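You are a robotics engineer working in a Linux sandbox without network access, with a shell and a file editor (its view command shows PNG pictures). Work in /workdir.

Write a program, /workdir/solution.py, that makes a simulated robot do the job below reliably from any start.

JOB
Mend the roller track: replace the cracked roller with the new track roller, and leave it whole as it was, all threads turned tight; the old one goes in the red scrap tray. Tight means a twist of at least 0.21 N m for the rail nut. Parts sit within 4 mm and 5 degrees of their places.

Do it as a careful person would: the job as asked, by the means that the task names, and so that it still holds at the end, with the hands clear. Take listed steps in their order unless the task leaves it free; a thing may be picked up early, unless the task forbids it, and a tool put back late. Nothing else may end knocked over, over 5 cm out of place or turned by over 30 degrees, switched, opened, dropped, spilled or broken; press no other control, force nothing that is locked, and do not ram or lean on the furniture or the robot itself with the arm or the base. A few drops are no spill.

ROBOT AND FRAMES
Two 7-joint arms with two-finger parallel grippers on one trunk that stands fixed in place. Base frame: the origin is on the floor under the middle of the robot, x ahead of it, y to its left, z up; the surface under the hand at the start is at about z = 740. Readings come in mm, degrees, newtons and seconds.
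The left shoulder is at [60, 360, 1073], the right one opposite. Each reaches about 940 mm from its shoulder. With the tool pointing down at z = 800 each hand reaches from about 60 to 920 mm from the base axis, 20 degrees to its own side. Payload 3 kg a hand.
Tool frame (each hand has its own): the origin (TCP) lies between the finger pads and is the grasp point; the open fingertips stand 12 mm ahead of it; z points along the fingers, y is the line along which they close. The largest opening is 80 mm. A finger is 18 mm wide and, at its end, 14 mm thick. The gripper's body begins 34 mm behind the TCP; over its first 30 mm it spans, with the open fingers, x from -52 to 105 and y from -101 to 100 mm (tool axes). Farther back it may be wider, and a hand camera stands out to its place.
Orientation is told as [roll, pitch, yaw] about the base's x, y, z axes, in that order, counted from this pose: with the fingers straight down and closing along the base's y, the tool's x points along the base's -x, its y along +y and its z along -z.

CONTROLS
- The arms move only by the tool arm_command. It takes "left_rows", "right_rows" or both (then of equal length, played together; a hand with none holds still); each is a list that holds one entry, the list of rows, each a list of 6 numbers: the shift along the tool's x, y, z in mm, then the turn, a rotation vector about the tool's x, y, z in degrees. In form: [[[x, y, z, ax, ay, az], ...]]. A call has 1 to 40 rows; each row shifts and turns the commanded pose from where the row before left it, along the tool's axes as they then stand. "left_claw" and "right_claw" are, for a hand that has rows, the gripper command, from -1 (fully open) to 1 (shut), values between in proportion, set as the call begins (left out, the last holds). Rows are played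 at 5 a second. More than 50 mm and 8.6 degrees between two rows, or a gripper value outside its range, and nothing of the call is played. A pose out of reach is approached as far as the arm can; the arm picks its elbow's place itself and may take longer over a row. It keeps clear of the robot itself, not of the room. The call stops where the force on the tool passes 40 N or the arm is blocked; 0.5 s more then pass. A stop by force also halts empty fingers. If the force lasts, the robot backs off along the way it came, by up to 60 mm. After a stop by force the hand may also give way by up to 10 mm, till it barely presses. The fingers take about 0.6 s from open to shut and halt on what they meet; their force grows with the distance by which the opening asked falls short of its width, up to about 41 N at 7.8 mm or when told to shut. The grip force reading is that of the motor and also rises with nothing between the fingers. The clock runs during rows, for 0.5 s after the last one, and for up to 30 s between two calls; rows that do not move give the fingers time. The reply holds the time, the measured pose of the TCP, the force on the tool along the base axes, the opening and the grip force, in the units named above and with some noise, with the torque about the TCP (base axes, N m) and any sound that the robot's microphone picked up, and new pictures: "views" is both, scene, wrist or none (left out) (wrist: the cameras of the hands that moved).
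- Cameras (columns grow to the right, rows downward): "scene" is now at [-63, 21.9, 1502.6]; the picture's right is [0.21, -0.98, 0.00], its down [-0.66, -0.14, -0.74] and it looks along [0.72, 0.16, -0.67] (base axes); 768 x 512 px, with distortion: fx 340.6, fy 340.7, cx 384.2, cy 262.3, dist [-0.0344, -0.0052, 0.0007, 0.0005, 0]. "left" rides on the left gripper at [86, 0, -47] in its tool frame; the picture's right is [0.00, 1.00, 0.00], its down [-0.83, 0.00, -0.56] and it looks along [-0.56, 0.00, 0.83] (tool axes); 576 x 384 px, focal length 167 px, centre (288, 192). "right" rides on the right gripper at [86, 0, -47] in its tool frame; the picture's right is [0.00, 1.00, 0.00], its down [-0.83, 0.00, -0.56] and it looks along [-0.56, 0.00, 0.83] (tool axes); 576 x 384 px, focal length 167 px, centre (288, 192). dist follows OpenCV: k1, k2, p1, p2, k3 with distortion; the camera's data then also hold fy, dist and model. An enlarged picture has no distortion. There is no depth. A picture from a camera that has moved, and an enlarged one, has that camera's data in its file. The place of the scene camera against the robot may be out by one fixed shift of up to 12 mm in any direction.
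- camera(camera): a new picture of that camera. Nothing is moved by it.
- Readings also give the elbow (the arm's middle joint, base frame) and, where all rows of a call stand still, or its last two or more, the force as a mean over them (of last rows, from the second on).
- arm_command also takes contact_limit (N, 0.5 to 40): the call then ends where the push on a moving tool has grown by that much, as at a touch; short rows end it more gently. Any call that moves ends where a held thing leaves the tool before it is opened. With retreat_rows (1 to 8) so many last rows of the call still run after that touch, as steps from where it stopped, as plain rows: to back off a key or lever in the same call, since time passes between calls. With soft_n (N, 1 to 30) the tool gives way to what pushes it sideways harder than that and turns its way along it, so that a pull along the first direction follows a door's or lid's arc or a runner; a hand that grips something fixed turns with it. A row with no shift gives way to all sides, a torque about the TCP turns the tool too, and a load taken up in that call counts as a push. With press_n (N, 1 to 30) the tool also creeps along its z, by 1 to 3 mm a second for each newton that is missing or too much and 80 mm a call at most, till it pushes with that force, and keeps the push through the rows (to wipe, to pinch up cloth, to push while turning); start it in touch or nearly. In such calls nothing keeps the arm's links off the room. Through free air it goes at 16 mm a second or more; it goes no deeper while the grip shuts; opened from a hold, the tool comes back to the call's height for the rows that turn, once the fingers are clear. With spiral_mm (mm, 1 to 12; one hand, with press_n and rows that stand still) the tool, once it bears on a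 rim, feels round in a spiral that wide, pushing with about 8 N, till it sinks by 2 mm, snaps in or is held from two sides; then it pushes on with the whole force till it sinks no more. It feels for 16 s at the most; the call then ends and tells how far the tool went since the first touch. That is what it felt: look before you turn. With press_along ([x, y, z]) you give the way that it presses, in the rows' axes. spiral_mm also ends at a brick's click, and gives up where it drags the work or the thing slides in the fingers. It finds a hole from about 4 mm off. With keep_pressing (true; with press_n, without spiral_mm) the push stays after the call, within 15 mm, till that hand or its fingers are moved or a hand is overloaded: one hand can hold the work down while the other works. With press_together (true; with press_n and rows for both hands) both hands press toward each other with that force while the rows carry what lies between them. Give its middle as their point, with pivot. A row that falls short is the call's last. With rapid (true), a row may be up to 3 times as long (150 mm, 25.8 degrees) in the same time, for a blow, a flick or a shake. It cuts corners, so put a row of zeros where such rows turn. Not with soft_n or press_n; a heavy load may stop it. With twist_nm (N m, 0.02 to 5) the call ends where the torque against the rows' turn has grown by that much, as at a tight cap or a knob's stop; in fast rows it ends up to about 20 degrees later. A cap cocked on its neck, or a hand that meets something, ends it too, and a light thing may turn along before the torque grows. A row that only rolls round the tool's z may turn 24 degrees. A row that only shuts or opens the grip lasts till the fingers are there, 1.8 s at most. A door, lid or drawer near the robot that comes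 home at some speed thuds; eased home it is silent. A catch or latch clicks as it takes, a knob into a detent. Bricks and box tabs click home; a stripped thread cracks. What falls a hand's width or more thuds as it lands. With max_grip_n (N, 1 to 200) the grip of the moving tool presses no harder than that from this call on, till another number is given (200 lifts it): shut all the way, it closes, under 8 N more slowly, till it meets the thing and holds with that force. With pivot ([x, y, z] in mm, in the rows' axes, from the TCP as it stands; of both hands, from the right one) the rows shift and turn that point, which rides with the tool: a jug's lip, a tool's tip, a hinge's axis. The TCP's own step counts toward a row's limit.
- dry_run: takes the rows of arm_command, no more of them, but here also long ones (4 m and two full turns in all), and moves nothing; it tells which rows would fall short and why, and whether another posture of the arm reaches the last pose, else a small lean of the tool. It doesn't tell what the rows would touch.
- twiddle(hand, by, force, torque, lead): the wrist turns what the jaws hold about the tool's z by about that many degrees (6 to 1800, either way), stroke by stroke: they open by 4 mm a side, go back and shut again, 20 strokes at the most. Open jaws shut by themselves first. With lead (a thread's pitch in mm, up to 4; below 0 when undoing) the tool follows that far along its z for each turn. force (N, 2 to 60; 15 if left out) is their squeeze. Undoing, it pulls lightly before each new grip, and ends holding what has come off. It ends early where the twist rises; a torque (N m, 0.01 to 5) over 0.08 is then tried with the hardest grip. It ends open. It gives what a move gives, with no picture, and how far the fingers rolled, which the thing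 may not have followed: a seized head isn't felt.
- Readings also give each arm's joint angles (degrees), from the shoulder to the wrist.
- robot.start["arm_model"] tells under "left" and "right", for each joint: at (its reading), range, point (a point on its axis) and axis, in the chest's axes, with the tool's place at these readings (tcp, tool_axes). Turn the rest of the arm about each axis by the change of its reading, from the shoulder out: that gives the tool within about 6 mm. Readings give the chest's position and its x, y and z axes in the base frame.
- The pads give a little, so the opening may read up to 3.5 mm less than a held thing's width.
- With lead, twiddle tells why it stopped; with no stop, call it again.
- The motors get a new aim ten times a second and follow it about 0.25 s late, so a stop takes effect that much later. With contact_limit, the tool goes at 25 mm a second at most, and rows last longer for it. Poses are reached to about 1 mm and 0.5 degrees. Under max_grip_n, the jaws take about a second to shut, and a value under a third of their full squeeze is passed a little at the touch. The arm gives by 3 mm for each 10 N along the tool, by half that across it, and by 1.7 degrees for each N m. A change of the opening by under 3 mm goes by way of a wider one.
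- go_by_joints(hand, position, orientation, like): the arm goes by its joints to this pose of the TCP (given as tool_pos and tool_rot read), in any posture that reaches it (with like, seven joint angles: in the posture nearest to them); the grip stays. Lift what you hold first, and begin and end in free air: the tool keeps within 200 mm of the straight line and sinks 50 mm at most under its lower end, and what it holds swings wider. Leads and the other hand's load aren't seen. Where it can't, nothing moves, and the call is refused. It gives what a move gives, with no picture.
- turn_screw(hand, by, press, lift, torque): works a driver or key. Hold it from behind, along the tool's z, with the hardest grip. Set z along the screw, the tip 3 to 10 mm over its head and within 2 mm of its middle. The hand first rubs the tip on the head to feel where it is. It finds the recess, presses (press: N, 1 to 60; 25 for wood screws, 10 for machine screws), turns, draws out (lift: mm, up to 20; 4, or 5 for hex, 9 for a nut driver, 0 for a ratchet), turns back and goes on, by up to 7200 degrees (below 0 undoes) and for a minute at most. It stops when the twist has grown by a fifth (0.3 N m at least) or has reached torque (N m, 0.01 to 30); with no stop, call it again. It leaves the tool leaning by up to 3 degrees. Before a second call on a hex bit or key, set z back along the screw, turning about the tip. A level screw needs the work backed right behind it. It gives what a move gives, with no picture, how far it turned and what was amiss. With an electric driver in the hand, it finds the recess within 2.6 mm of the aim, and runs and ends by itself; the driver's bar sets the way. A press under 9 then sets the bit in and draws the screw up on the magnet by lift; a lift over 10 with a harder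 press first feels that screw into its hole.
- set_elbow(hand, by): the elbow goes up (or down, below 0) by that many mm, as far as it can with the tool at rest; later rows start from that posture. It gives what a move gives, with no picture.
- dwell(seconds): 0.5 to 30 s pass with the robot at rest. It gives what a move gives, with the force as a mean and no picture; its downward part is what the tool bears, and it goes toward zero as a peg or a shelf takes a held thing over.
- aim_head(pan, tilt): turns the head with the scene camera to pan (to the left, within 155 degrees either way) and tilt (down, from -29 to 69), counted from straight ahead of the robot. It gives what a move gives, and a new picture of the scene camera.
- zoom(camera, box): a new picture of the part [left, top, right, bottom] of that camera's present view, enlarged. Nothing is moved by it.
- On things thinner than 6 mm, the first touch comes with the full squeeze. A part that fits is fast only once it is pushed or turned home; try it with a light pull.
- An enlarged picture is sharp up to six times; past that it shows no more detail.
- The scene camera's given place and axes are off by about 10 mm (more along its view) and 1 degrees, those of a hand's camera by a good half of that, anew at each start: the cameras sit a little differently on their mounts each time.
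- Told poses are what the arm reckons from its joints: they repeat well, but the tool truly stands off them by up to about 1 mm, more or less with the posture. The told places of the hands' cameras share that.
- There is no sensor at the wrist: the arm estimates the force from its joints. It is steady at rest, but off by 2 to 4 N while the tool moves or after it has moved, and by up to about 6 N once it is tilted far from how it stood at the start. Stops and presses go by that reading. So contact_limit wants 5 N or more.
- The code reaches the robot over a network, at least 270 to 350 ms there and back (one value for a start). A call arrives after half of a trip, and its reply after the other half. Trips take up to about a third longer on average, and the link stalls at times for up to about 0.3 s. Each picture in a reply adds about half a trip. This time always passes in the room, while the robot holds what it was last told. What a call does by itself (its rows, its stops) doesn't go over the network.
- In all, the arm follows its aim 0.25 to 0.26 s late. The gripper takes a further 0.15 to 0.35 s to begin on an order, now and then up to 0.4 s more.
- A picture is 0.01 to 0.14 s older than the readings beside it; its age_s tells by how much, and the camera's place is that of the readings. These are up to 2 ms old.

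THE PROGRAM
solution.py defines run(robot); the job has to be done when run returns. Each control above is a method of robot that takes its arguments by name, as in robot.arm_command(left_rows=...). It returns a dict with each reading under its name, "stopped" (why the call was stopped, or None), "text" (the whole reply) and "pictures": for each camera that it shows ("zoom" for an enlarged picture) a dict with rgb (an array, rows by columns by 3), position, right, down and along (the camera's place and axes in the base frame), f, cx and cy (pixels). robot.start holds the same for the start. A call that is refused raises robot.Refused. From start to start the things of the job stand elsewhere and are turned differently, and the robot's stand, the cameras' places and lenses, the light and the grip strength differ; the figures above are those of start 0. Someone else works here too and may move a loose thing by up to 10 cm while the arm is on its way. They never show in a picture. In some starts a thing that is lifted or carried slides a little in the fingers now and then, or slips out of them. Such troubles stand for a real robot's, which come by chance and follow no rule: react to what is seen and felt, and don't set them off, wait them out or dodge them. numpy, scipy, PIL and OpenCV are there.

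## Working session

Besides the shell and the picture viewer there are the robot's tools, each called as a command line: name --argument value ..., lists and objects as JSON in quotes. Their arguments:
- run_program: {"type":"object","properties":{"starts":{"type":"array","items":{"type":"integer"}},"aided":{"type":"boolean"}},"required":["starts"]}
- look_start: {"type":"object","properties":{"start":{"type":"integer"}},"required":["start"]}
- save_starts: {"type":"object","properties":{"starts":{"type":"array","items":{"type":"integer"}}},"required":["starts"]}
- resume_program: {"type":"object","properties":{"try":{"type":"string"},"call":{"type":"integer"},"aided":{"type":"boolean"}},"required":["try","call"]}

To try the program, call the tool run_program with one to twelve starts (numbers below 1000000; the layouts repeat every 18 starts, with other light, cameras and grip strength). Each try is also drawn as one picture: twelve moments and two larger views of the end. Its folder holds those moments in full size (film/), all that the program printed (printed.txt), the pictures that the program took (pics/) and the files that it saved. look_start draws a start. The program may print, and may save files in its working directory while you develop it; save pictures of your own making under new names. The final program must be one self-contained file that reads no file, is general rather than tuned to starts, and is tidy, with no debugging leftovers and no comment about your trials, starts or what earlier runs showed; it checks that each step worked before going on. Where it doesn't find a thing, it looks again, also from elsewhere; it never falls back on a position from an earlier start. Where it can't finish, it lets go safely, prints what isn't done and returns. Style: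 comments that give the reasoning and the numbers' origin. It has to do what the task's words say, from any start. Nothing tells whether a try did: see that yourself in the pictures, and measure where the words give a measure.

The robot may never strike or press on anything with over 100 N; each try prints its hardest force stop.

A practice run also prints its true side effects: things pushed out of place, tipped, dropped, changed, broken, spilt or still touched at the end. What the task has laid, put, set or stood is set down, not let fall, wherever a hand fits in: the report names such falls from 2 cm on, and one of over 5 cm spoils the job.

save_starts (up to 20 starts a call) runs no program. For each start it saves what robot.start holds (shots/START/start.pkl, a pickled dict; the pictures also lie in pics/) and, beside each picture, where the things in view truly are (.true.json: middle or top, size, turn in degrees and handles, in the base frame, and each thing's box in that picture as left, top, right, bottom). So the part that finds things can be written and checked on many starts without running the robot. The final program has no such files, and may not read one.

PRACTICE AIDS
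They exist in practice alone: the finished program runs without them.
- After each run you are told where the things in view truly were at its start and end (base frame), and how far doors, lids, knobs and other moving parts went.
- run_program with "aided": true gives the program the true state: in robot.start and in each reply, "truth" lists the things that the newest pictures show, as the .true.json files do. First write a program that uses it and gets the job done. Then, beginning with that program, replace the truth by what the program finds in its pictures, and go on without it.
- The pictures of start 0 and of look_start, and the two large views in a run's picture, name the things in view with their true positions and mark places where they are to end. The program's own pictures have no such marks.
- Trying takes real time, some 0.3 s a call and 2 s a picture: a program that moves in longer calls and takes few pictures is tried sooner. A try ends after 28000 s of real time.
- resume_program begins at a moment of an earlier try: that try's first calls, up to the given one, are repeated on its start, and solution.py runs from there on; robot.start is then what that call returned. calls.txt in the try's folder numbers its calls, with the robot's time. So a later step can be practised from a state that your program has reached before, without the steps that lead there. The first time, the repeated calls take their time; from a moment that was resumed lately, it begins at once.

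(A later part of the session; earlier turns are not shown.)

View /workdir/dev/v.png

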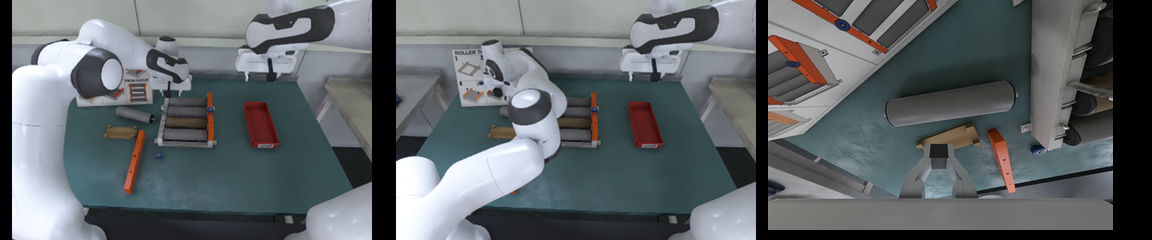

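```bash
cd /workdir && ls -la . src dev runs | head -120
```

```text
.:
total 44
drwxr-xr-x  8 agent agent 4096 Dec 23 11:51 .
drwxr-xr-x 22 root  root  4096 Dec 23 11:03 ..
drwxr-xr-x  2 agent agent 4096 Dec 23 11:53 dev
drwxr-xr-x  2 agent agent 4096 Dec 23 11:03 pics
drwxr-xr-x 24 agent agent 4096 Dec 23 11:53 runs
drwxr-xr-x 20 agent agent 4096 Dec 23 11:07 shots
-rw-r--r--  1 agent agent 5289 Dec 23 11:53 solution.py
drwxr-xr-x  2 agent agent 4096 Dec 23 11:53 src
drwxr-xr-x  3 agent agent 4096 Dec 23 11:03 start0

dev:
total 10004
drwxr-xr-x 2 agent agent    4096 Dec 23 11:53 .
drwxr-xr-x 8 agent agent    4096 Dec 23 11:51 ..
-rw-r--r-- 1 agent agent    3745 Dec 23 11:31 base.py
-rw-r--r-- 1 agent agent   11576 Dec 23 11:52 cal.pkl
-rw-r--r-- 1 agent agent     775 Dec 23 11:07 e1.py
-rw-r--r-- 1 agent agent    1715 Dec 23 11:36 e10.py
-rw-r--r-- 1 agent agent    1456 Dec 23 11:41 e11.py
-rw-r--r-- 1 agent agent    1070 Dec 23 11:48 e12.py
-rw-r--r-- 1 agent agent    1544 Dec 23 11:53 e13.py
-rw-r--r-- 1 agent agent     520 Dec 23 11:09 e2.py
-rw-r--r-- 1 agent agent     532 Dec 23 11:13 e3.py
-rw-r--r-- 1 agent agent    1286 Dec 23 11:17 e4.py
-rw-r--r-- 1 agent agent    1043 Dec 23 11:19 e5.py
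-rw-r--r-- 1 agent agent     743 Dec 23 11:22 e6.py
-rw-r--r-- 1 agent agent    1047 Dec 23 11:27 e7.py
-rw-r--r-- 1 agent agent     765 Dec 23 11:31 e8.py
-rw-r--r-- 1 agent agent    1090 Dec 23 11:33 e9.py
-rw-r--r-- 1 agent agent     696 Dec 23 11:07 lay.py
-rw-r--r-- 1 agent agent 4484252 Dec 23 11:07 m0.png
-rw-r--r-- 1 agent agent 4241915 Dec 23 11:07 m1.png
-rw-r--r-- 1 agent agent     457 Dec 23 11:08 mont.py
-rw-r--r-- 1 agent agent    1012 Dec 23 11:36 ortho.py
-rw-r--r-- 1 agent agent     954 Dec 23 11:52 t1.py
-rw-r--r-- 1 agent agent     955 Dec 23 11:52 t2.py
-rw-r--r-- 1 agent agent    1286 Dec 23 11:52 t3.py
-rw-r--r-- 1 agent agent     613 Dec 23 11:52 tv.py
-rw-r--r-- 1 agent agent  300613 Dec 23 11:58 v.png
-rw-r--r-- 1 agent agent 1101913 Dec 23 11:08 w.png

runs:
total 96
drwxr-xr-x 24 agent agent 4096 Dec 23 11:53 .
drwxr-xr-x  8 agent agent 4096 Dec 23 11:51 ..
drwxr-xr-x  4 agent agent 4096 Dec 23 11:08 002_start13
drwxr-xr-x  4 agent agent 4096 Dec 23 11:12 003_start13
drwxr-xr-x  4 agent agent 4096 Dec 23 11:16 004_start13
drwxr-xr-x  4 agent agent 4096 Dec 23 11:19 005_start13
drwxr-xr-x  4 agent agent 4096 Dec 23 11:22 006_start13
drwxr-xr-x  4 agent agent 4096 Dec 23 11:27 007_start13
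drwxr-xr-x  4 agent agent 4096 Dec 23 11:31 008_start13
drwxr-xr-x  4 agent agent 4096 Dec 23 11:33 009_start13
drwxr-xr-x  4 agent agent 4096 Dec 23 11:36 010_start13
drwxr-xr-x  4 agent agent 4096 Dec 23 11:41 011_start1
drwxr-xr-x  4 agent agent 4096 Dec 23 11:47 012_start1
drwxr-xr-x  4 agent agent 4096 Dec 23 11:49 013_start0
drwxr-xr-x  4 agent agent 4096 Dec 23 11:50 013_start1
drwxr-xr-x  4 agent agent 4096 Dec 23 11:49 013_start10
drwxr-xr-x  4 agent agent 4096 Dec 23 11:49 013_start12
drwxr-xr-x  4 agent agent 4096 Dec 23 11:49 013_start14
drwxr-xr-x  4 agent agent 4096 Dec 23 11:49 013_start15
drwxr-xr-x  4 agent agent 4096 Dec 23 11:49 013_start2
drwxr-xr-x  4 agent agent 4096 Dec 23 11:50 013_start4
drwxr-xr-x  4 agent agent 4096 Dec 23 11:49 013_start5
drwxr-xr-x  4 agent agent 4096 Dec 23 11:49 013_start7
drwxr-xr-x  4 agent agent 4096 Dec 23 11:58 014_start13

src:
total 32
drwxr-xr-x 2 agent agent  4096 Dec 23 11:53 .
drwxr-xr-x 8 agent agent  4096 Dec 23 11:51 ..
-rw-r--r-- 1 agent agent  2085 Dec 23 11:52 10_geometry.py
-rw-r--r-- 1 agent agent   659 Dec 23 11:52 20_sizes.py
-rw-r--r-- 1 agent agent 14713 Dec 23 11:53 30_vision.py
```

```bash
cd /workdir && cat src/10_geometry.py src/20_sizes.py src/30_vision.py
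```

```text
import cv2
import numpy as np
from scipy import ndimage
from scipy.optimize import least_squares
from scipy.spatial.transform import Rotation


# --------------------------------------------------------------------------------------------
# Poses: 4 x 4 matrices in mm; angles in degrees.
# --------------------------------------------------------------------------------------------

def pose(x=0.0, y=0.0, z=0.0, roll=0.0, pitch=0.0, yaw=0.0):
    T = np.eye(4)
    T[:3, :3] = Rotation.from_euler("xyz", [roll, pitch, yaw], degrees=True).as_matrix()
    T[:3, 3] = x, y, z
    return T


def inverse(T):
    return np.linalg.inv(T)


def apply(T, points):
    return np.asarray(points, float) @ T[:3, :3].T + T[:3, 3]


def nudged(T, step):
    """T shifted by step[:3] and turned about its own origin by step[3:], both in base axes."""
    moved = T.copy()
    moved[:3, :3] = Rotation.from_rotvec(step[3:], degrees=True).as_matrix() @ T[:3, :3]
    moved[:3, 3] += step[:3]
    return moved


def difference(A, B):
    """The step that nudges A to B."""
    turn = Rotation.from_matrix(B[:3, :3] @ A[:3, :3].T).as_rotvec(degrees=True)
    return np.r_[B[:3, 3] - A[:3, 3], turn]


def raised(T, by):
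    return pose(z=by) @ T


def at_height(T, z):
    return raised(T, z - T[2, 3])


def heading(T):
    return np.degrees(np.arctan2(T[1, 0], T[0, 0]))


def wrap(angle, period=360.0):
    return (angle + period / 2) % period - period / 2


def angle_between(a, b):
    return np.degrees(np.arctan2(np.linalg.norm(np.cross(a, b)), np.dot(a, b)))


def ramp(value, zero, one):
    return np.clip((value - zero) / (one - zero), 0.0, 1.0)


def grid(*axes):
    return np.stack(np.meshgrid(*axes, indexing="ij"), -1).reshape(-1, len(axes))


def box_points(low, high, step=6.0):
    """Points on the surface of a box."""
    low, high = np.asarray(low, float), np.asarray(high, float)
    points = grid(*[np.linspace(a, b, int(np.ceil((b - a) / step)) + 1) for a, b in zip(low, high)])
    return points[((points == low) | (points == high)).any(1)]


UP = np.array([0.0, 0.0, 1.0])


# --------------------------------------------------------------------------------------------
# Sizes of the parts (mm), as measured on them. A part's frame lies at its middle with z up and
# x along its length; the track's frame lies on the table under its middle, x along the rails.
# --------------------------------------------------------------------------------------------

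TABLE_Z = 740.0
NUT_RADIUS, NUT_HEIGHT, NUT_COLLAR = 15.0, 18.0, 6.0
RAIL_LENGTH, RAIL_WIDTH, RAIL_HEIGHT = 296.0, 22.0, 40.0
DOWEL_X = 75.0
ROLLER_RADIUS, TUBE_LENGTH, AXLE_LENGTH = 25.0, 194.0, 233.0
TRAY_LENGTH, TRAY_WIDTH, TRAY_HEIGHT = 290.0, 120.0, 40.0
STUD_Y = 115.0


# --------------------------------------------------------------------------------------------
# Seeing: the outline of a part's model is fitted to the colour edges in one or more pictures.
# --------------------------------------------------------------------------------------------

def hue_saturation_value(rgb):
    hsv = cv2.cvtColor(np.float32(rgb).reshape(-1, 1, 3), cv2.COLOR_RGB2HSV).reshape(rgb.shape)
    return hsv[..., 0], hsv[..., 1], hsv[..., 2]


# Each gives 0..1. The limits lie midway to the nearest other colour on the bench, and are
# soft, since brightness and colour cast differ between cameras.
def orange(rgb):
    hue, saturation, value = hue_saturation_value(rgb)
    return ramp(hue, 5, 10) * ramp(hue, 38, 30) * ramp(saturation, 0.55, 0.72) * ramp(value, 35, 60)


def red(rgb):
    hue, saturation, value = hue_saturation_value(rgb)
    return ramp(abs(wrap(hue + 4)), 18, 12) * ramp(saturation, 0.35, 0.55) * ramp(value, 20, 35)


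def blue(rgb):
    hue, saturation, value = hue_saturation_value(rgb)
    return ramp(hue, 203, 213) * ramp(hue, 275, 255) * ramp(saturation, 0.25, 0.42) * ramp(value, 18, 30)


def green(rgb):
    hue, saturation, _ = hue_saturation_value(rgb)
    return ramp(hue, 70, 100) * ramp(hue, 216, 208) * ramp(saturation, 0.04, 0.12)


def circle(radius, corners):
    angles = np.arange(corners) * 2 * np.pi / corners
    return np.c_[radius * np.cos(angles), radius * np.sin(angles)]


def rounded_rectangle(length, width, radius):
    outline = []
    for quarter, (sx, sy) in enumerate([(1, 1), (-1, 1), (-1, -1), (1, -1)]):
        angles = np.radians(90 * quarter + np.linspace(0, 90, 4))
        outline += list(zip(sx * (length / 2 - radius) + radius * np.cos(angles),
                            sy * (width / 2 - radius) + radius * np.sin(angles)))
    return np.array(outline)


class Prism:
    """An outline drawn out along z, kept as sample points on the edges between its faces.

    A camera sees an edge as part of the outline where just one of its two faces is turned
    toward it. Bores and uncoloured ends border on a face that never counts as seen."""

    def __init__(self, outline, bottom, top, spacing, colour, bores=(), ends=True, frame=np.eye(4)):
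        self.colour = colour
        count = len(outline)
        lid, base, unseen = count, count + 1, count + 2
        low, high = [np.c_[outline, np.full(count, z)] for z in (bottom, top)]
        normals = np.r_[np.cross(np.roll(low, -1, 0) - low, UP), [UP * ends, -UP * ends, 0 * UP]]
        anchors = np.r_[low, [high[0], low[0], low[0]]]
        edges = []
        for i in range(count):
            j = (i + 1) % count
            edges += [(high[i], high[j], lid, i), (low[i], low[j], i, base), (low[j], high[j], i, j)]
        for x, radius in bores:
            ring = circle(radius, 20) + (x, 0)
            for a, b in zip(ring, np.roll(ring, -1, 0)):
                edges += [(np.r_[a, top], np.r_[b, top], unseen, lid),
                          (np.r_[a, bottom], np.r_[b, bottom], base, unseen)]
        samples = []
        for a, b, left, right in edges:
            pieces = int(np.ceil(np.linalg.norm(b - a) / spacing))
            samples += [(a + (b - a) * (k + 0.5) / pieces, (b - a) / pieces, left, right)
                        for k in range(pieces)]
        points, tangents, self.left, self.right = map(np.array, zip(*samples))
        self.points, self.anchors = apply(frame, points), apply(frame, anchors)
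        self.tangents, self.normals = tangents @ frame[:3, :3].T, normals @ frame[:3, :3].T
        self.dark_beyond = np.maximum(self.left, self.right) >= (unseen if ends else lid)

    def outline(self, eye):
        """Points, tangents (part on their left) and dark-beyond flags as seen from eye."""
        facing = np.einsum("ij,ij->i", eye - self.anchors, self.normals) > 0
        sense = facing[self.left].astype(int) - facing[self.right]
        shown = sense != 0
        return self.points[shown], self.tangents[shown] * sense[shown, None], self.dark_beyond[shown]


NUT = Prism(circle(NUT_RADIUS - 0.7 * abs(np.sin(np.arange(48) * np.pi / 4)), 48),
            NUT_COLLAR - NUT_HEIGHT / 2, NUT_HEIGHT / 2, 1.3, blue, bores=[(0, 6.3)])
RAIL = Prism(rounded_rectangle(RAIL_LENGTH, RAIL_WIDTH, 4), -RAIL_HEIGHT / 2, RAIL_HEIGHT / 2, 3, orange,
             bores=[(-DOWEL_X, 3.5), (0, 4.5), (DOWEL_X, 3.5)])
ROLLER = Prism(circle(ROLLER_RADIUS, 48), -TUBE_LENGTH / 2, TUBE_LENGTH / 2, 4, None, ends=False,
               frame=pose(pitch=90))
TRAY = Prism(rounded_rectangle(TRAY_LENGTH, TRAY_WIDTH, 12), -TRAY_HEIGHT / 2, TRAY_HEIGHT / 2, 5, red)


class View:
    """An undistorted picture and where it was taken from."""

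    def __init__(self, picture, mount, grippers=()):
        self.rgb = cv2.GaussianBlur(np.float32(picture["rgb"]), (0, 0), 0.6)
        self.told = np.eye(4)
        axes = np.c_[picture["right"], picture["down"], picture["along"]]
        self.told[:3, :3] = Rotation.from_matrix(axes).as_matrix()
        self.told[:3, 3] = picture["position"]
        self.f = picture["f"]
        self.centre = np.array([picture["cx"], picture["cy"]]) - 0.5
        self.size = np.array(self.rgb.shape[1::-1])
        self.grippers = grippers
        self.remount(mount)

    def remount(self, mount):
        """mount: where the camera truly sits, in the frame of its told place."""
        self.pose = self.told @ mount
        self.eye = self.pose[:3, 3]

    def project(self, points):
        local = (np.asarray(points) - self.eye) @ self.pose[:3, :3]
        return self.centre + self.f * local[..., :2] / np.maximum(local[..., 2:], 1e-3)

    def on_plane(self, pixels, z):
        pixels = np.atleast_2d(pixels)
        rays = np.c_[(pixels - self.centre) / self.f, np.ones(len(pixels))] @ self.pose[:3, :3].T
        return self.eye + rays * (z - self.eye[2]) / np.minimum(rays[:, 2:], -1e-3)

    def shows(self, points):
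        """Whether the points lie in the picture and not behind a gripper."""
        pixels = self.project(points)
        shown = ((pixels > 3) & (pixels < self.size - 4)).all(-1)
        for hand, boxes in self.grippers:
            eye = apply(inverse(hand), self.eye)
            rays = apply(inverse(hand), points) - eye + 1e-9
            for low, high in boxes:
                if not ((low - 12 < eye) & (eye < high + 12)).all():    # not the camera's own housing
                    a, b = (low - eye) / rays, (high - eye) / rays
                    enter, leave = np.minimum(a, b).max(-1), np.maximum(a, b).min(-1)
                    shown &= ~((enter < leave) & (enter < 1) & (leave > 0))
        return shown

    def sample(self, pixels, image=None):
        """The picture (or an image of its size) at an n x m array of pixels."""
        pixels = np.float32(np.clip(pixels, -1, self.size))
        return cv2.remap(self.rgb if image is None else image, pixels, None, cv2.INTER_LINEAR,
                         borderMode=cv2.BORDER_REPLICATE)


class Scan:
    """The edge strength along short lines across the expected outline of a shape."""

    STEP = 0.5          # px between samples on a line
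    FLANK = 5           # samples to either side at which the two colours of an edge are read

    def __init__(self, view, shape, T, reach):
        local, tangents, dark_beyond = shape.outline(apply(inverse(T), view.eye))
        shown = view.shows(apply(T, local))
        self.view, self.local, self.points = view, local[shown], apply(T, local[shown])
        self.pixels = view.project(self.points)
        along = (view.project(apply(T, self.local + 0.01 * tangents[shown])) - self.pixels) / 0.01
        length = np.linalg.norm(along, axis=1) + 1e-9
        self.normals = np.c_[-along[:, 1], along[:, 0]] / length[:, None]
        self.weights = np.minimum(length / 1.5, 1.0)    # samples within a pixel tell the same
        half = int(reach / self.STEP)
        self.offsets = np.arange(-half, half + 1) * self.STEP
        self.strength = np.zeros((len(self.points), len(self.offsets)))
        if len(self.points):
            self.strength = self.measure(shape, half, dark_beyond[shown, None])

    def measure(self, shape, half, dark_beyond):
        flank = self.FLANK
        line = np.arange(-half - flank, half + flank + 1) * self.STEP
        colours = self.view.sample(self.pixels[:, None] + line[:, None] * self.normals[:, None])
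        inner, outer = colours[:, :-2 * flank], colours[:, 2 * flank:]
        slope = np.linalg.norm(colours[:, 2:] - colours[:, :-2], axis=2)[:, flank - 1:1 - flank]
        darker = ramp(outer.max(2) / (inner.max(2) + 1), 0.95, 0.75)
        if shape.colour is None:
            fitting = (1 - 0.8 * green(inner)) * (1 - orange(inner)) * np.where(dark_beyond, 0.3 + 0.7 * darker, 1)
        else:
            fitting = shape.colour(inner) * np.maximum(1 - shape.colour(outer), dark_beyond * darker)
        self.slope = slope
        return slope * fitting

    def jacobian(self, origin):
        """How far each line's edge moves (px) for each unit of a nudge about origin."""
        steps = [np.broadcast_to(axis, self.points.shape) for axis in np.eye(3)]
        steps += [np.radians(np.cross(axis, self.points - origin)) for axis in np.eye(3)]
        return np.stack([((self.view.project(self.points + 0.01 * step) - self.pixels) * self.normals).sum(1)
                         for step in steps], 1) / 0.01

    def edges(self):
        """The offset of the strongest edge on each line, and its weight (0 if there is none)."""
        rows = np.arange(len(self.points))
        if not len(rows):
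            return np.zeros(0), np.zeros(0)
        slope = self.slope
        crest = (slope[:, 1:-1] >= slope[:, :-2]) & (slope[:, 1:-1] > slope[:, 2:])
        strength = self.strength[:, 1:-1] * crest
        best = strength.argmax(1)
        before, peak, after = [slope[rows, best + k] for k in range(3)]
        shift = np.clip(0.5 * (after - before) / np.maximum(2 * peak - before - after, 1e-6), -1, 1)
        return self.offsets[best + 1] + shift * self.STEP, self.weights * ramp(strength[rows, best], 3, 8)


def scan_all(parts, views, T, reach):
    return [Scan(view, shape, T @ place, reach) for view in views for shape, place in parts]


def fit(parts, views, start, freedom):
    """Fit a rigid group of (shape, place in the group) to the views.

    The columns of freedom are the nudges by which the start may be off. Returns the pose and
    the share of its outline that lies on an edge."""
    T, total = start, np.zeros(freedom.shape[1])
    random = np.random.default_rng(0)

    def slopes(scans):
        return np.concatenate([scan.jacobian(T[:3, 3]) for scan in scans]) @ freedom

    # First the outline is moved as a whole, so that single stray edges can't mislead it.
    for share in (1.0, 0.35):
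        J = slopes(scan_all(parts, views, T, 1))
        if len(J) < 12:
            return start, 0.0
        reach = np.clip(2 * share * np.percentile(np.linalg.norm(J, axis=1), 80), 4, 70)
        scans = scan_all(parts, views, T, reach)
        merit = np.concatenate([scan.weights[:, None] * scan.strength ** 2 / (scan.strength ** 2 + 100)
                                for scan in scans])
        best, spread = np.zeros(len(total)), share
        for blur in np.geomspace(max(reach / 8, 1.0), 1.0, 7):
            smooth = ndimage.gaussian_filter1d(merit, blur / Scan.STEP, axis=1, mode="constant")
            smooth[:, [0, -1]] = 0
            trials = np.r_[[best], best + spread * random.standard_normal((300, len(best)))]
            columns = np.clip(np.rint(trials @ J.T / Scan.STEP).astype(int) + merit.shape[1] // 2,
                              0, merit.shape[1] - 1)
            score = smooth[np.arange(len(J)), columns].sum(1)
            best = trials[np.argmax(score * (1 - 0.01 * ((total + trials) ** 2).sum(1)))]
            spread *= 0.6
        T, total = nudged(T, freedom @ best), total + best

    # Then least squares on the nearest edges, with less and less say for the outliers.
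    for reach, tolerance in ((5, 2.0), (4, 1.2), (3, 0.8), (2.5, 0.6)):
        scans = scan_all(parts, views, T, reach)
        offsets, weights = map(np.concatenate, zip(*[scan.edges() for scan in scans]))
        J, step = slopes(scans), np.zeros(len(total))
        for _ in range(4):
            say = weights / (1 + ((offsets - J @ step) / tolerance) ** 2)
            step = np.linalg.solve(J.T @ (J * say[:, None]) + np.eye(len(step)), J.T @ (say * offsets) - total)
        T, total = nudged(T, freedom @ step), total + step
    expected = sum(scan.weights.sum() for scan in scans)
    return T, weights[abs(offsets - J @ step) < 1.2].sum() / max(expected, 12)


def fit_one(shape, views, start, freedom):
    return fit([(shape, np.eye(4))], views, start, freedom)


def leeway(x=0, y=0, z=0, roll=0, pitch=0, yaw=0, axes=np.eye(4)):
    """A freedom for fit: so many mm and degrees along and about the axes of a pose."""
    sizes = np.array([x, y, z, roll, pitch, yaw], float)
    return (np.kron(np.eye(2), axes[:3, :3]) * sizes)[:, sizes > 0]


def calibrate(sightings, parts, track, mount_error, part_freedom):
    """Find how a camera truly sits on its mount, from views of the track.

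    sightings: (view, pose of the track as fitted in that view alone). Every part may move by
    part_freedom from its place on the track. Returns the mount and the parts' poses."""
    count = part_freedom.shape[1]
    mount_scale = np.repeat(mount_error, 3)

    def unpack(x):
        steps = x[6:].reshape(len(parts), count)
        return (nudged(np.eye(4), x[:6] * mount_scale),
                [nudged(track @ place, part_freedom @ step) for (_, place), step in zip(parts, steps)])

    def residuals(x, matches):
        mount, poses = unpack(x)
        for view, _ in sightings:
            view.remount(mount)
        return np.concatenate([0.3 * x] + [
            np.sqrt(weights) * (((scan.view.project(apply(poses[i], scan.local)) - scan.pixels)
                                 * scan.normals).sum(1) - offsets) for i, scan, offsets, weights in matches])

    x = np.zeros(6 + count * len(parts))
    expected = [[seen @ place for _, place in parts] for _, seen in sightings]
    for loss in ("soft_l1", "cauchy", "cauchy"):
        scans = [(i, Scan(view, shape, poses[i], 3)) for (view, _), poses in zip(sightings, expected)
                 for i, (shape, _) in enumerate(parts)]
        matches = [(i, scan, *scan.edges()) for i, scan in scans]
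        x = least_squares(residuals, x, args=(matches,), loss=loss, f_scale=0.6, max_nfev=40).x
        residuals(x, matches)
        expected = [unpack(x)[1]] * len(sightings)
    return unpack(x)
```

```bash
cd /workdir && cat dev/base.py dev/tv.py; cat dev/e13.py
```

```text
import numpy as np, cv2, pickle
from scipy.spatial.transform import Rotation as Rot
DOWN=np.diag([-1.,1.,-1.])
def orient(yaw=0,pitch=0,roll=0):
    return Rot.from_euler('xyz',[roll,pitch,yaw],degrees=True).as_matrix()@DOWN
class Bot:
    def __init__(s,robot):
        s.r=robot; s.last=robot.dwell(seconds=0.5); s.quiet=False
        s.cmd={h:s.pose(h) for h in('left','right')}
    def call(s,name,**k):
        out=getattr(s.r,name)(**k)
        if 'left_tool_pos' in out: s.last=out
        if name in('twiddle','go_by_joints'): s.cmd[k['hand']]=s.pose(k['hand'])
        return out
    def pose(s,h):
        r=s.last[h+'_tool_rot']
        return np.array(s.last[h+'_tool_pos'],float),orient(r[2],r[1],r[0])
    def play(s,h,rows,claw=None,**k):
        for i in range(0,len(rows),40):
            part=[[float(x) for x in r] for r in rows[i:i+40]]
            a={h+'_rows':[part]}
            if claw is not None: a[h+'_claw']=claw
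            out=s.call('arm_command',**a,**k)
            p,R=s.cmd[h]
            for r in part:
                p=p+R@r[:3]; R=R@Rot.from_rotvec(r[3:],degrees=True).as_matrix()
            q,Q=s.pose(h); rv=Rot.from_matrix(R.T@Q).as_rotvec()
            g=1 if out['stopped'] or 'press_n' in k or 'soft_n' in k or np.linalg.norm(q-p)>4 or np.linalg.norm(rv)>.04 else 0.25
            s.cmd[h]=(p+g*(q-p),R@Rot.from_rotvec(g*rv).as_matrix())
            if out['stopped']: break
        return out
    def rows(s,h,pts,step=40,turn=8):
        p,R=s.cmd[h]; rows=[]
        for q,Q in pts:
            q=np.array(q,float)
            if Q is None: Q=R
            rv=Rot.from_matrix(R.T@Q).as_rotvec()
            n=max(1,int(np.ceil(np.linalg.norm(q-p)/step)),int(np.ceil(np.degrees(np.linalg.norm(rv))/turn)))
            d=(q-p)/n
            for i in range(n):
                rows.append(np.r_[R.T@d,np.degrees(rv/n)])
                R=R@Rot.from_rotvec(rv/n).as_matrix()
            p=q
        return rows
    def path(s,h,pts,claw=None,step=40,turn=8,hold=0,**k):
        out=s.play(h,s.rows(h,pts,step,turn)+[[0.]*6]*hold,claw,**k)
        s.show(h,'to %s'%np.round(pts[-1][0],1))
        return out
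    def go(s,h,p,R=None,**k): return s.path(h,[(p,R)],**k)
    def grip(s,h,w,**k):
        c=1 if w<=0 else 1-w/40
        out=s.play(h,[[0.]*6]*k.pop('n',1),c,**k); s.show(h,'grip %s'%w); return out
    def show(s,h,tag='',force=False):
        o=s.last
        if s.quiet and not force: return
        ex=[l[:110] for l in o['text'].split('\n') if not l.startswith(('clock','left','right','chest','head'))]
        print(f"[{o['clock']:.0f}] {h[0]} {tag}: {o[h+'_tool_pos']} {o[h+'_tool_rot']} F{o[h+'_contact_force']} w{o[h+'_width']} g{o[h+'_finger_force']}".replace(', ',' '),*ex)
    def snap(s,cam,name,box=None):
        out=s.call('camera',camera=cam) if box is None else s.call('zoom',camera=cam,box=[int(b) for b in box])
        pic=out['pictures']['zoom' if box is not None else cam]
        pickle.dump(dict(pic=pic,cam=cam,truth=out.get('truth'),last={k:v for k,v in s.last.items() if k not in('pictures',)}),open(name+'.pkl','wb'))
        cv2.imwrite(name+'.png',pic['rgb'][...,::-1])
        return pic
def proj(c,P):
    d=np.asarray(P,float)-c['position']; z=d@c['along']
    return np.stack([c['cx']+c['f']*(d@c['right'])/z,c['cy']+c['f']*(d@c['down'])/z],-1)
def tr(b,names,cam='scene'):
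    t=b.call('camera',camera=cam)['truth']
    out=[x for x in t if x['name'] in names and 'centre' in x]
    print('   TRUTH',[(x['name'],x['centre'],x['yaw'],x['tilt']) for x in out]); return out
def spin(b,h,deg,dz=0,rate=24,pre=0,claw=None,**k):
    n=int(np.ceil(abs(deg)/rate))
    o=b.play(h,[[0.]*6]*pre+[[0,0,dz/n,0,0,deg/n]]*n,claw,**k); b.show(h,'spin %d'%deg); return o
import glob,pickle,sys,time
for f in sorted(glob.glob('/workdir/src/[1-9]*.py')): exec(open(f).read())
np.set_printoptions(precision=2,suppress=True,linewidth=170)
def load(f,mount=np.eye(4)):
    d=pickle.load(open(f,'rb')); v=View(d['pic'],mount); v.d=d; return v
def draw(v,items,sc=2):
    im=cv2.resize(np.uint8(v.rgb),None,fx=sc,fy=sc,interpolation=cv2.INTER_CUBIC)
    for sh,T in items:
        s=Scan(v,sh,T,2.5); o,w=s.edges()
        for p,a,b in zip(s.pixels,o,w):
            q=np.rint((p+.5)*sc-.5).astype(int); im[q[1],q[0]]=(0,255,0) if b>0 and abs(a)<1.2 else (255,0,255)
    return im[...,::-1]
def run(robot):
    b=Bot(robot); h='left'; b.quiet=True
    b.grip(h,60)
    S=np.array([640,165,846.])
    for x,y in [(0,52),(0,60),(0,70),(0,85),(0,100),(0,108),(-16,80),(-24,80),(-32,80),(-40,80),(24,80),(32,80),(-30,0),(-45,0),(50,0),(90,0),(105,0),(90,22),(90,32)]:
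        R=orient(0); p=S-R@[x,y,0]
        b.go(h,p+[0,0,16],R); o=b.go(h,p+[0,0,-20 if y<75 and x==0 else -22],R,contact_limit=7,step=5)
        if not o['stopped']:
            b.go(h,p+[0,0,16],R)
            R=orient(-180 if y>40 else (-90 if x<0 else 90))
            if y>40: spin(b,h,180)
            p=S-R@[x,y,0]; b.go(h,p+[0,0,16],R); o=b.go(h,p+[0,0,-70],R,contact_limit=7,step=5)
        print((x,y),round(846-o['left_tool_pos'][2],1),'hit' if o['stopped'] else '-',end=' | ')
        b.go(h,p+[0,0,16],R)
        if y>40 and abs(b.last['left_tool_rot'][2])>170: spin(b,h,-180)
    print()
    c=np.array([669,325,765.]); yaw=-106
    for off in (15,30,45):
        R=orient(yaw); p=c+R[:,0]*off+[0,0,1]
        b.go(h,p+[0,0,130],R); b.go(h,p,R); b.grip(h,0); b.go(h,p+[0,0,100]); b.call('dwell',seconds=3)
        t=[t for t in b.call('camera',camera=h)['truth'] if t['name']=='track roller' and t['centre'][1]>200]; print(off,[(x['centre'],x['tilt']) for x in t],end=' ')
        b.go(h,p+[0,0,-5],contact_limit=8,step=3); b.grip(h,60); b.go(h,p+[0,0,130]); b.call('dwell',seconds=3)
        t=[t for t in b.call('camera',camera=h)['truth'] if t['name']=='track roller' and t['centre'][1]>200][0]; print('->',t['centre'],t['yaw']); c=np.array(t['centre'])
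```

View /workdir/start0/pics/000_scene.png

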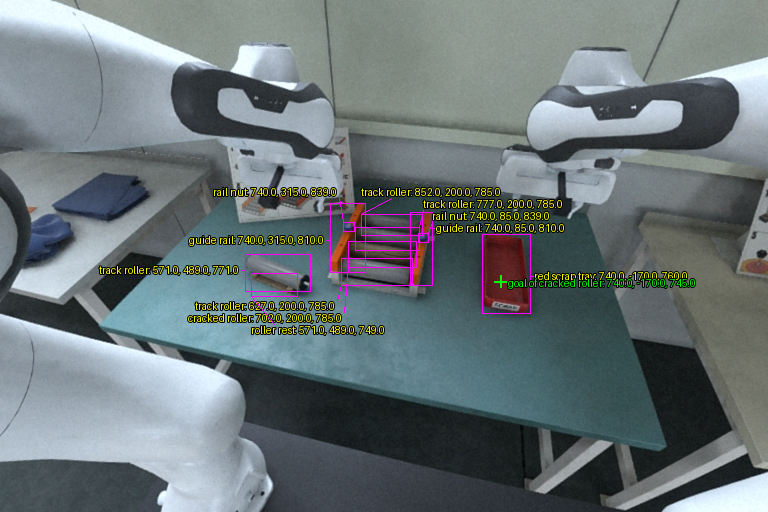

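```bash
cd /workdir && cat dev/t1.py dev/t2.py dev/t3.py dev/e11.py dev/e12.py; ls shots/0 shots/0/pics; cat shots/0/pics/*scene.true.json | head -c 3500
```

```text
exec(open('/workdir/dev/tv.py').read())
ims=[]
F=leeway(4,4,4,.5,.5,1)
v=load('runs/005_start13/p0.pkl'); T,s=fit_one(NUT,[v],pose(429,165,749),leeway(4,4,4,.3,.3,12)); print(T[:3,3],s); ims.append(draw(v,[(NUT,T)],2)[130:600,300:800])
v=load('runs/005_start13/p2.pkl'); T,s=fit_one(RAIL,[v],pose(640,165,880),F); print(T[:3,3],s); ims.append(draw(v,[(RAIL,T)],2)[200:670,320:820])
v=load('runs/013_start15/s2.pkl'); T,s=fit_one(ROLLER,[v],pose(490,252,765,yaw=102),leeway(15,15,3,yaw=2)); print(T[:3,3],s); ims.append(draw(v,[(ROLLER,T)],1)[:470,160:660])
v=load('runs/013_start15/s1.pkl'); P=[(RAIL,pose(0,y,70)) for y in(115,-115)]+[(NUT,pose(0,y,99,yaw=90)) for y in(115,-115)]
t=time.time();T,s=fit(P,[v],pose(740,150,740),leeway(15,15,10,.5,.5,1)); print(T[:3,3],s,time.time()-t)
a=draw(v,[(sh,T@p) for sh,p in P]+[(ROLLER,T@pose(x,0,45,yaw=90)) for x in (-112.5,-37.5)],3)[300:1200,400:1900]
cv2.imwrite('dev/v.png',np.vstack([np.hstack(ims),a]))
exec(open('/workdir/dev/tv.py').read())
P=[(RAIL,pose(0,y,70)) for y in(115,-115)]+[(NUT,pose(0,y,99)) for y in(115,-115)]
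out={}
for d in sorted(glob.glob('runs/013*')):
    t0=time.time()
    tru=load(d+'/s0.pkl').d['truth']; mid=np.mean([t['centre'] for t in tru if t['name']=='rail nut'],0); T0=pose(*mid[:2],740)
    G=nudged(T0,np.r_[3,-2,2,0,0,.5])
    S=[];sup=[]
    for i in range(5):
        v=load(f'{d}/c{i}.pkl'); T,s=fit(P,[v],G,leeway(6,6,6,.6,.6,1)); S.append((v,T)); sup.append(s)
    M,poses=calibrate(S,P,G,(5,.6),leeway(10,10,0,yaw=3))
    print(d[9:],np.array(sup),difference(np.eye(4),M),'%.1f'%(time.time()-t0)); print('    ',*[difference(T0@p,q)[[0,1,2,5]] for (_,p),q in zip(P,poses)])
    v=load(d+'/s1.pkl'); T,s=fit(P,[v],T0,leeway(15,15,10,.5,.5,1))
    Ms,_=calibrate([(v,T)],P,T0,(10,1),leeway()); print('     scene',round(s,2),difference(np.eye(4),Ms))
    out[d]=(M,Ms,poses,T0)
pickle.dump(out,open('dev/cal.pkl','wb'))
exec(open('/workdir/dev/tv.py').read())
V=[(load('runs/005_start13/p0.pkl'),pose(429,165,749)),(load('runs/002_start13/a1z.pkl'),pose(640,165,839)),(load('runs/003_start13/n1.pkl'),pose(640,165,839))]
def nut(h,r,d): return Prism(circle(15 - d * abs(np.sin(np.arange(48) * np.pi / 4)), 48),9-h,9,1.3,blue,bores=[(0,r)])
for h,r,d in [(11,6.5,.9),(11.5,6.5,.9),(12,6.5,.9),(12.5,6.5,.9),(13,6.5,.9),(12,6.2,.9),(12,6.8,.9),(12,6.5,.7),(12,6.5,1.1),(12,6.5,1.3)]:
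    R=[fit_one(nut(h,r,d),[v],T,leeway(4,4,4,.5,.5,5)) for v,T in V]
    print(h,r,d,*[(np.r_[difference(T0,T)[:5],s]) for (T,s),(v,T0) in zip(R,V)])
cal=pickle.load(open('dev/cal.pkl','rb'))
for L in (190,191,192,193,194,195,196):
    sh=Prism(circle(25, 48), -L/2,L/2, 4, None, ends=False,frame=pose(pitch=90)); S=[];E=[]
    for d,(M,Ms,poses,T0) in cal.items():
        a=load(d+'/s2.pkl',Ms); b=load(d+'/r0.pkl',M)
        t=[t for t in load(d+'/s0.pkl').d['truth'] if t['name']=='track roller' and t['centre'][2]<780][0]; T0=pose(*t['centre'],yaw=(t['yaw']+135)%180-135)
        Ta,sa=fit_one(sh,[a],T0,leeway(5,5,3,yaw=2)); Tb,sb=fit_one(sh,[b],T0,leeway(5,5,3,yaw=2)); S.append((sa,sb)); E.append(np.r_[(inverse(T0)@Ta)[:3,3],(inverse(T0)@Tb)[:3,3]])
    print(L,np.mean(S,0),np.min(S,0),np.median(E,0),np.std(E,0))
def run(robot):
    b=Bot(robot); h='left'; b.quiet=True
    P=np.array([752.5,150,786.3])
    def sh(t):
        o=b.last; print(t,np.round(np.array(o['left_tool_pos'])-P,1),o['left_tool_rot'],(o['stopped'] or '')[30:42],end='|')
    for dx,dy,dw in [(0,0,0),(0,1.5,0),(0,-3,0),(1.5,0,0),(-3,0,0),(0,0,1.2),(1,5,0)]:
        R=orient(-90+dw); print((dx,dy,dw),end=' ')
        b.go(h,P+[dx,dy,20],R)
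        b.go(h,P+[dx,dy,-4],R,contact_limit=7,step=2); sh('')
        for k in range(2):
            z=b.pose(h)[0][2]
            if z<P[2]+2: break
            b.play(h,[[0]*6]*3,press_n=7,spiral_mm=6); sh('S')
        tr(b,['cracked roller'],h)
        b.grip(h,58); b.go(h,P,orient(-90)); b.grip(h,0)
        b.go(h,P+[0,0,20],None,step=10)
    b.path(h,[(P+[0,0,110],None),([480,50,890],None),([480,50,780],None)])
    b.go(h,[480,50,760],contact_limit=6,step=2); b.show(h,'down',True)
    b.grip(h,60); tr(b,['cracked roller'],h)
    b.go(h,[480,50,900],claw=-1); tr(b,['cracked roller'],h)
    b.go(h,[480,400,1000]); b.call('dwell',seconds=5); t=tr(b,['cracked roller'])[0]
    h='right'; c=np.array(t['centre'])
    b.go(h,c+[0,0,100],orient(t['yaw']+180)); b.go(h,c+[0,0,1],contact_limit=8); b.grip(h,0)
    b.path(h,[(c+[0,0,100],None),([790,-220,865],orient(0)),([790,-220,790],None)])
    b.go(h,[790,-220,760],contact_limit=6,step=2); b.show(h,'down',True)
    b.grip(h,60); b.go(h,[790,-220,900]); tr(b,['cracked roller','red scrap tray'])
def run(robot):
    b=Bot(robot); h='left'; b.quiet=True
    b.go('right',[330,-560,1080]); b.go('left',[330,620,1080])
    c=b.snap('scene','s0')
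    T=pickle.load(open('s0.pkl','rb'))['truth']
    nuts=sorted([t['centre'] for t in T if t['name']=='rail nut'],key=lambda p:-p[1])
    new=[t for t in T if t['name']=='track roller' and t['centre'][2]<780][0]
    mid=np.mean(nuts,0)
    u,v=proj(c,mid); b.snap('scene','s1',[u-96,v-50,u+96,v+78])
    u,v=proj(c,new['centre']); b.snap('scene','s2',[u-75,v-50,u+75,v+50])
    y=(new['yaw']+135)%180-135
    p=np.array(new['centre']); d=np.array([np.cos(np.radians(y)),np.sin(np.radians(y)),0])
    b.path(h,[([p[0]-60,p[1],1050],orient(y)),(p+[-40,0,130]-d*20,orient(y))]); b.snap(h,'r0')
    b.path(h,[([p[0]-80,p[1],950],None),(np.array(nuts[0])+[-60,0,100],orient(0)),(np.array(nuts[0])+[0,0,50],orient(20))]); b.snap(h,'c0')
    spin(b,h,180); b.snap(h,'c1')
    b.go(h,mid+[0,0,130],orient(-100)); b.snap(h,'c2')
    b.go(h,np.array(nuts[1])+[0,0,50],orient(-120)); b.snap(h,'c3')
    spin(b,h,-180); b.snap(h,'c4')
shots/0:
pics
start.pkl

shots/0/pics:
000_left.json
000_left.png
000_left.true.json
000_right.json
000_right.png
000_right.true.json
000_scene.json
000_scene.png
000_scene.true.json
{"time_s": 0.0, "things": [{"name": "track roller", "centre": [627.0, 200.0, 785.0], "size": [233.0, 50.0, 50.0], "yaw": -90.0, "tilt": 0, "foot_top_z": [760.0, 810.0], "box": [341, 258, 412, 285]}, {"name": "track roller", "centre": [571.0, 489.0, 771.0], "size": [233.0, 50.0, 50.0], "yaw": -103.0, "tilt": 0, "foot_top_z": [746.0, 796.0], "box": [245, 254, 310, 291]}, {"name": "track roller", "centre": [777.0, 200.0, 785.0], "size": [233.0, 50.0, 50.0], "yaw": -90.0, "tilt": 0, "foot_top_z": [760.0, 810.0], "box": [355, 227, 419, 250]}, {"name": "track roller", "centre": [852.0, 200.0, 785.0], "size": [233.0, 50.0, 50.0], "yaw": -90.0, "tilt": 0, "foot_top_z": [760.0, 810.0], "box": [361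, 214, 422, 235]}, {"name": "guide rail", "centre": [740.0, 315.0, 810.0], "size": [22.0, 296.0, 40.0], "yaw": -90.0, "tilt": 0, "foot_top_z": [790.0, 830.0], "box": [330, 203, 365, 272]}, {"name": "guide rail", "centre": [740.0, 85.0, 810.0], "size": [22.0, 296.0, 40.0], "yaw": -90.0, "tilt": 0, "foot_top_z": [790.0, 830.0], "box": [410, 212, 432, 285]}, {"name": "rail nut", "centre": [740.0, 315.0, 839.0], "size": [30.0, 30.0, 18.0], "yaw": -90.0, "tilt": 0, "foot_top_z": [830.0, 848.0], "box": [343, 222, 354, 231]}, {"name": "rail nut", "centre": [740.0, 85.0, 839.0], "size": [30.0, 30.0, 18.0], "yaw": -90.0, "tilt": 0, "foot_top_z": [830.0, 848.0], "box": [418, 233, 428, 242]}, {"name": "cracked roller", "centre": [702.0, 200.0, 785.0], "size": [233.0, 50.0, 50.0], "yaw": -90.0, "tilt": 0, "foot_top_z": [760.0, 810.0], "box": [348, 241, 416, 267]}, {"name": "red scrap tray", "top": [740.0, -170.0, 745.0], "size": [112.0, 282.0], "yaw": -90.0}, {"name": "red scrap tray", "centre": [740.0, -170.0, 760.0], "size": [120.0, 290.0, 40.0], "yaw": -90.0, "tilt": 0, "foot_top_z": [740.0, 780.0], "box": [482, 234, 530, 313]}, {"name": "roller rest", "centre": [571.0, 489.0, 749.0], "size": [150.0, 70.0, 18.0], "yaw": -103.0, "tilt": 0, "foot_top_z": [740.0, 758.0], "box": [251, 273, 297, 296]}]}
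```

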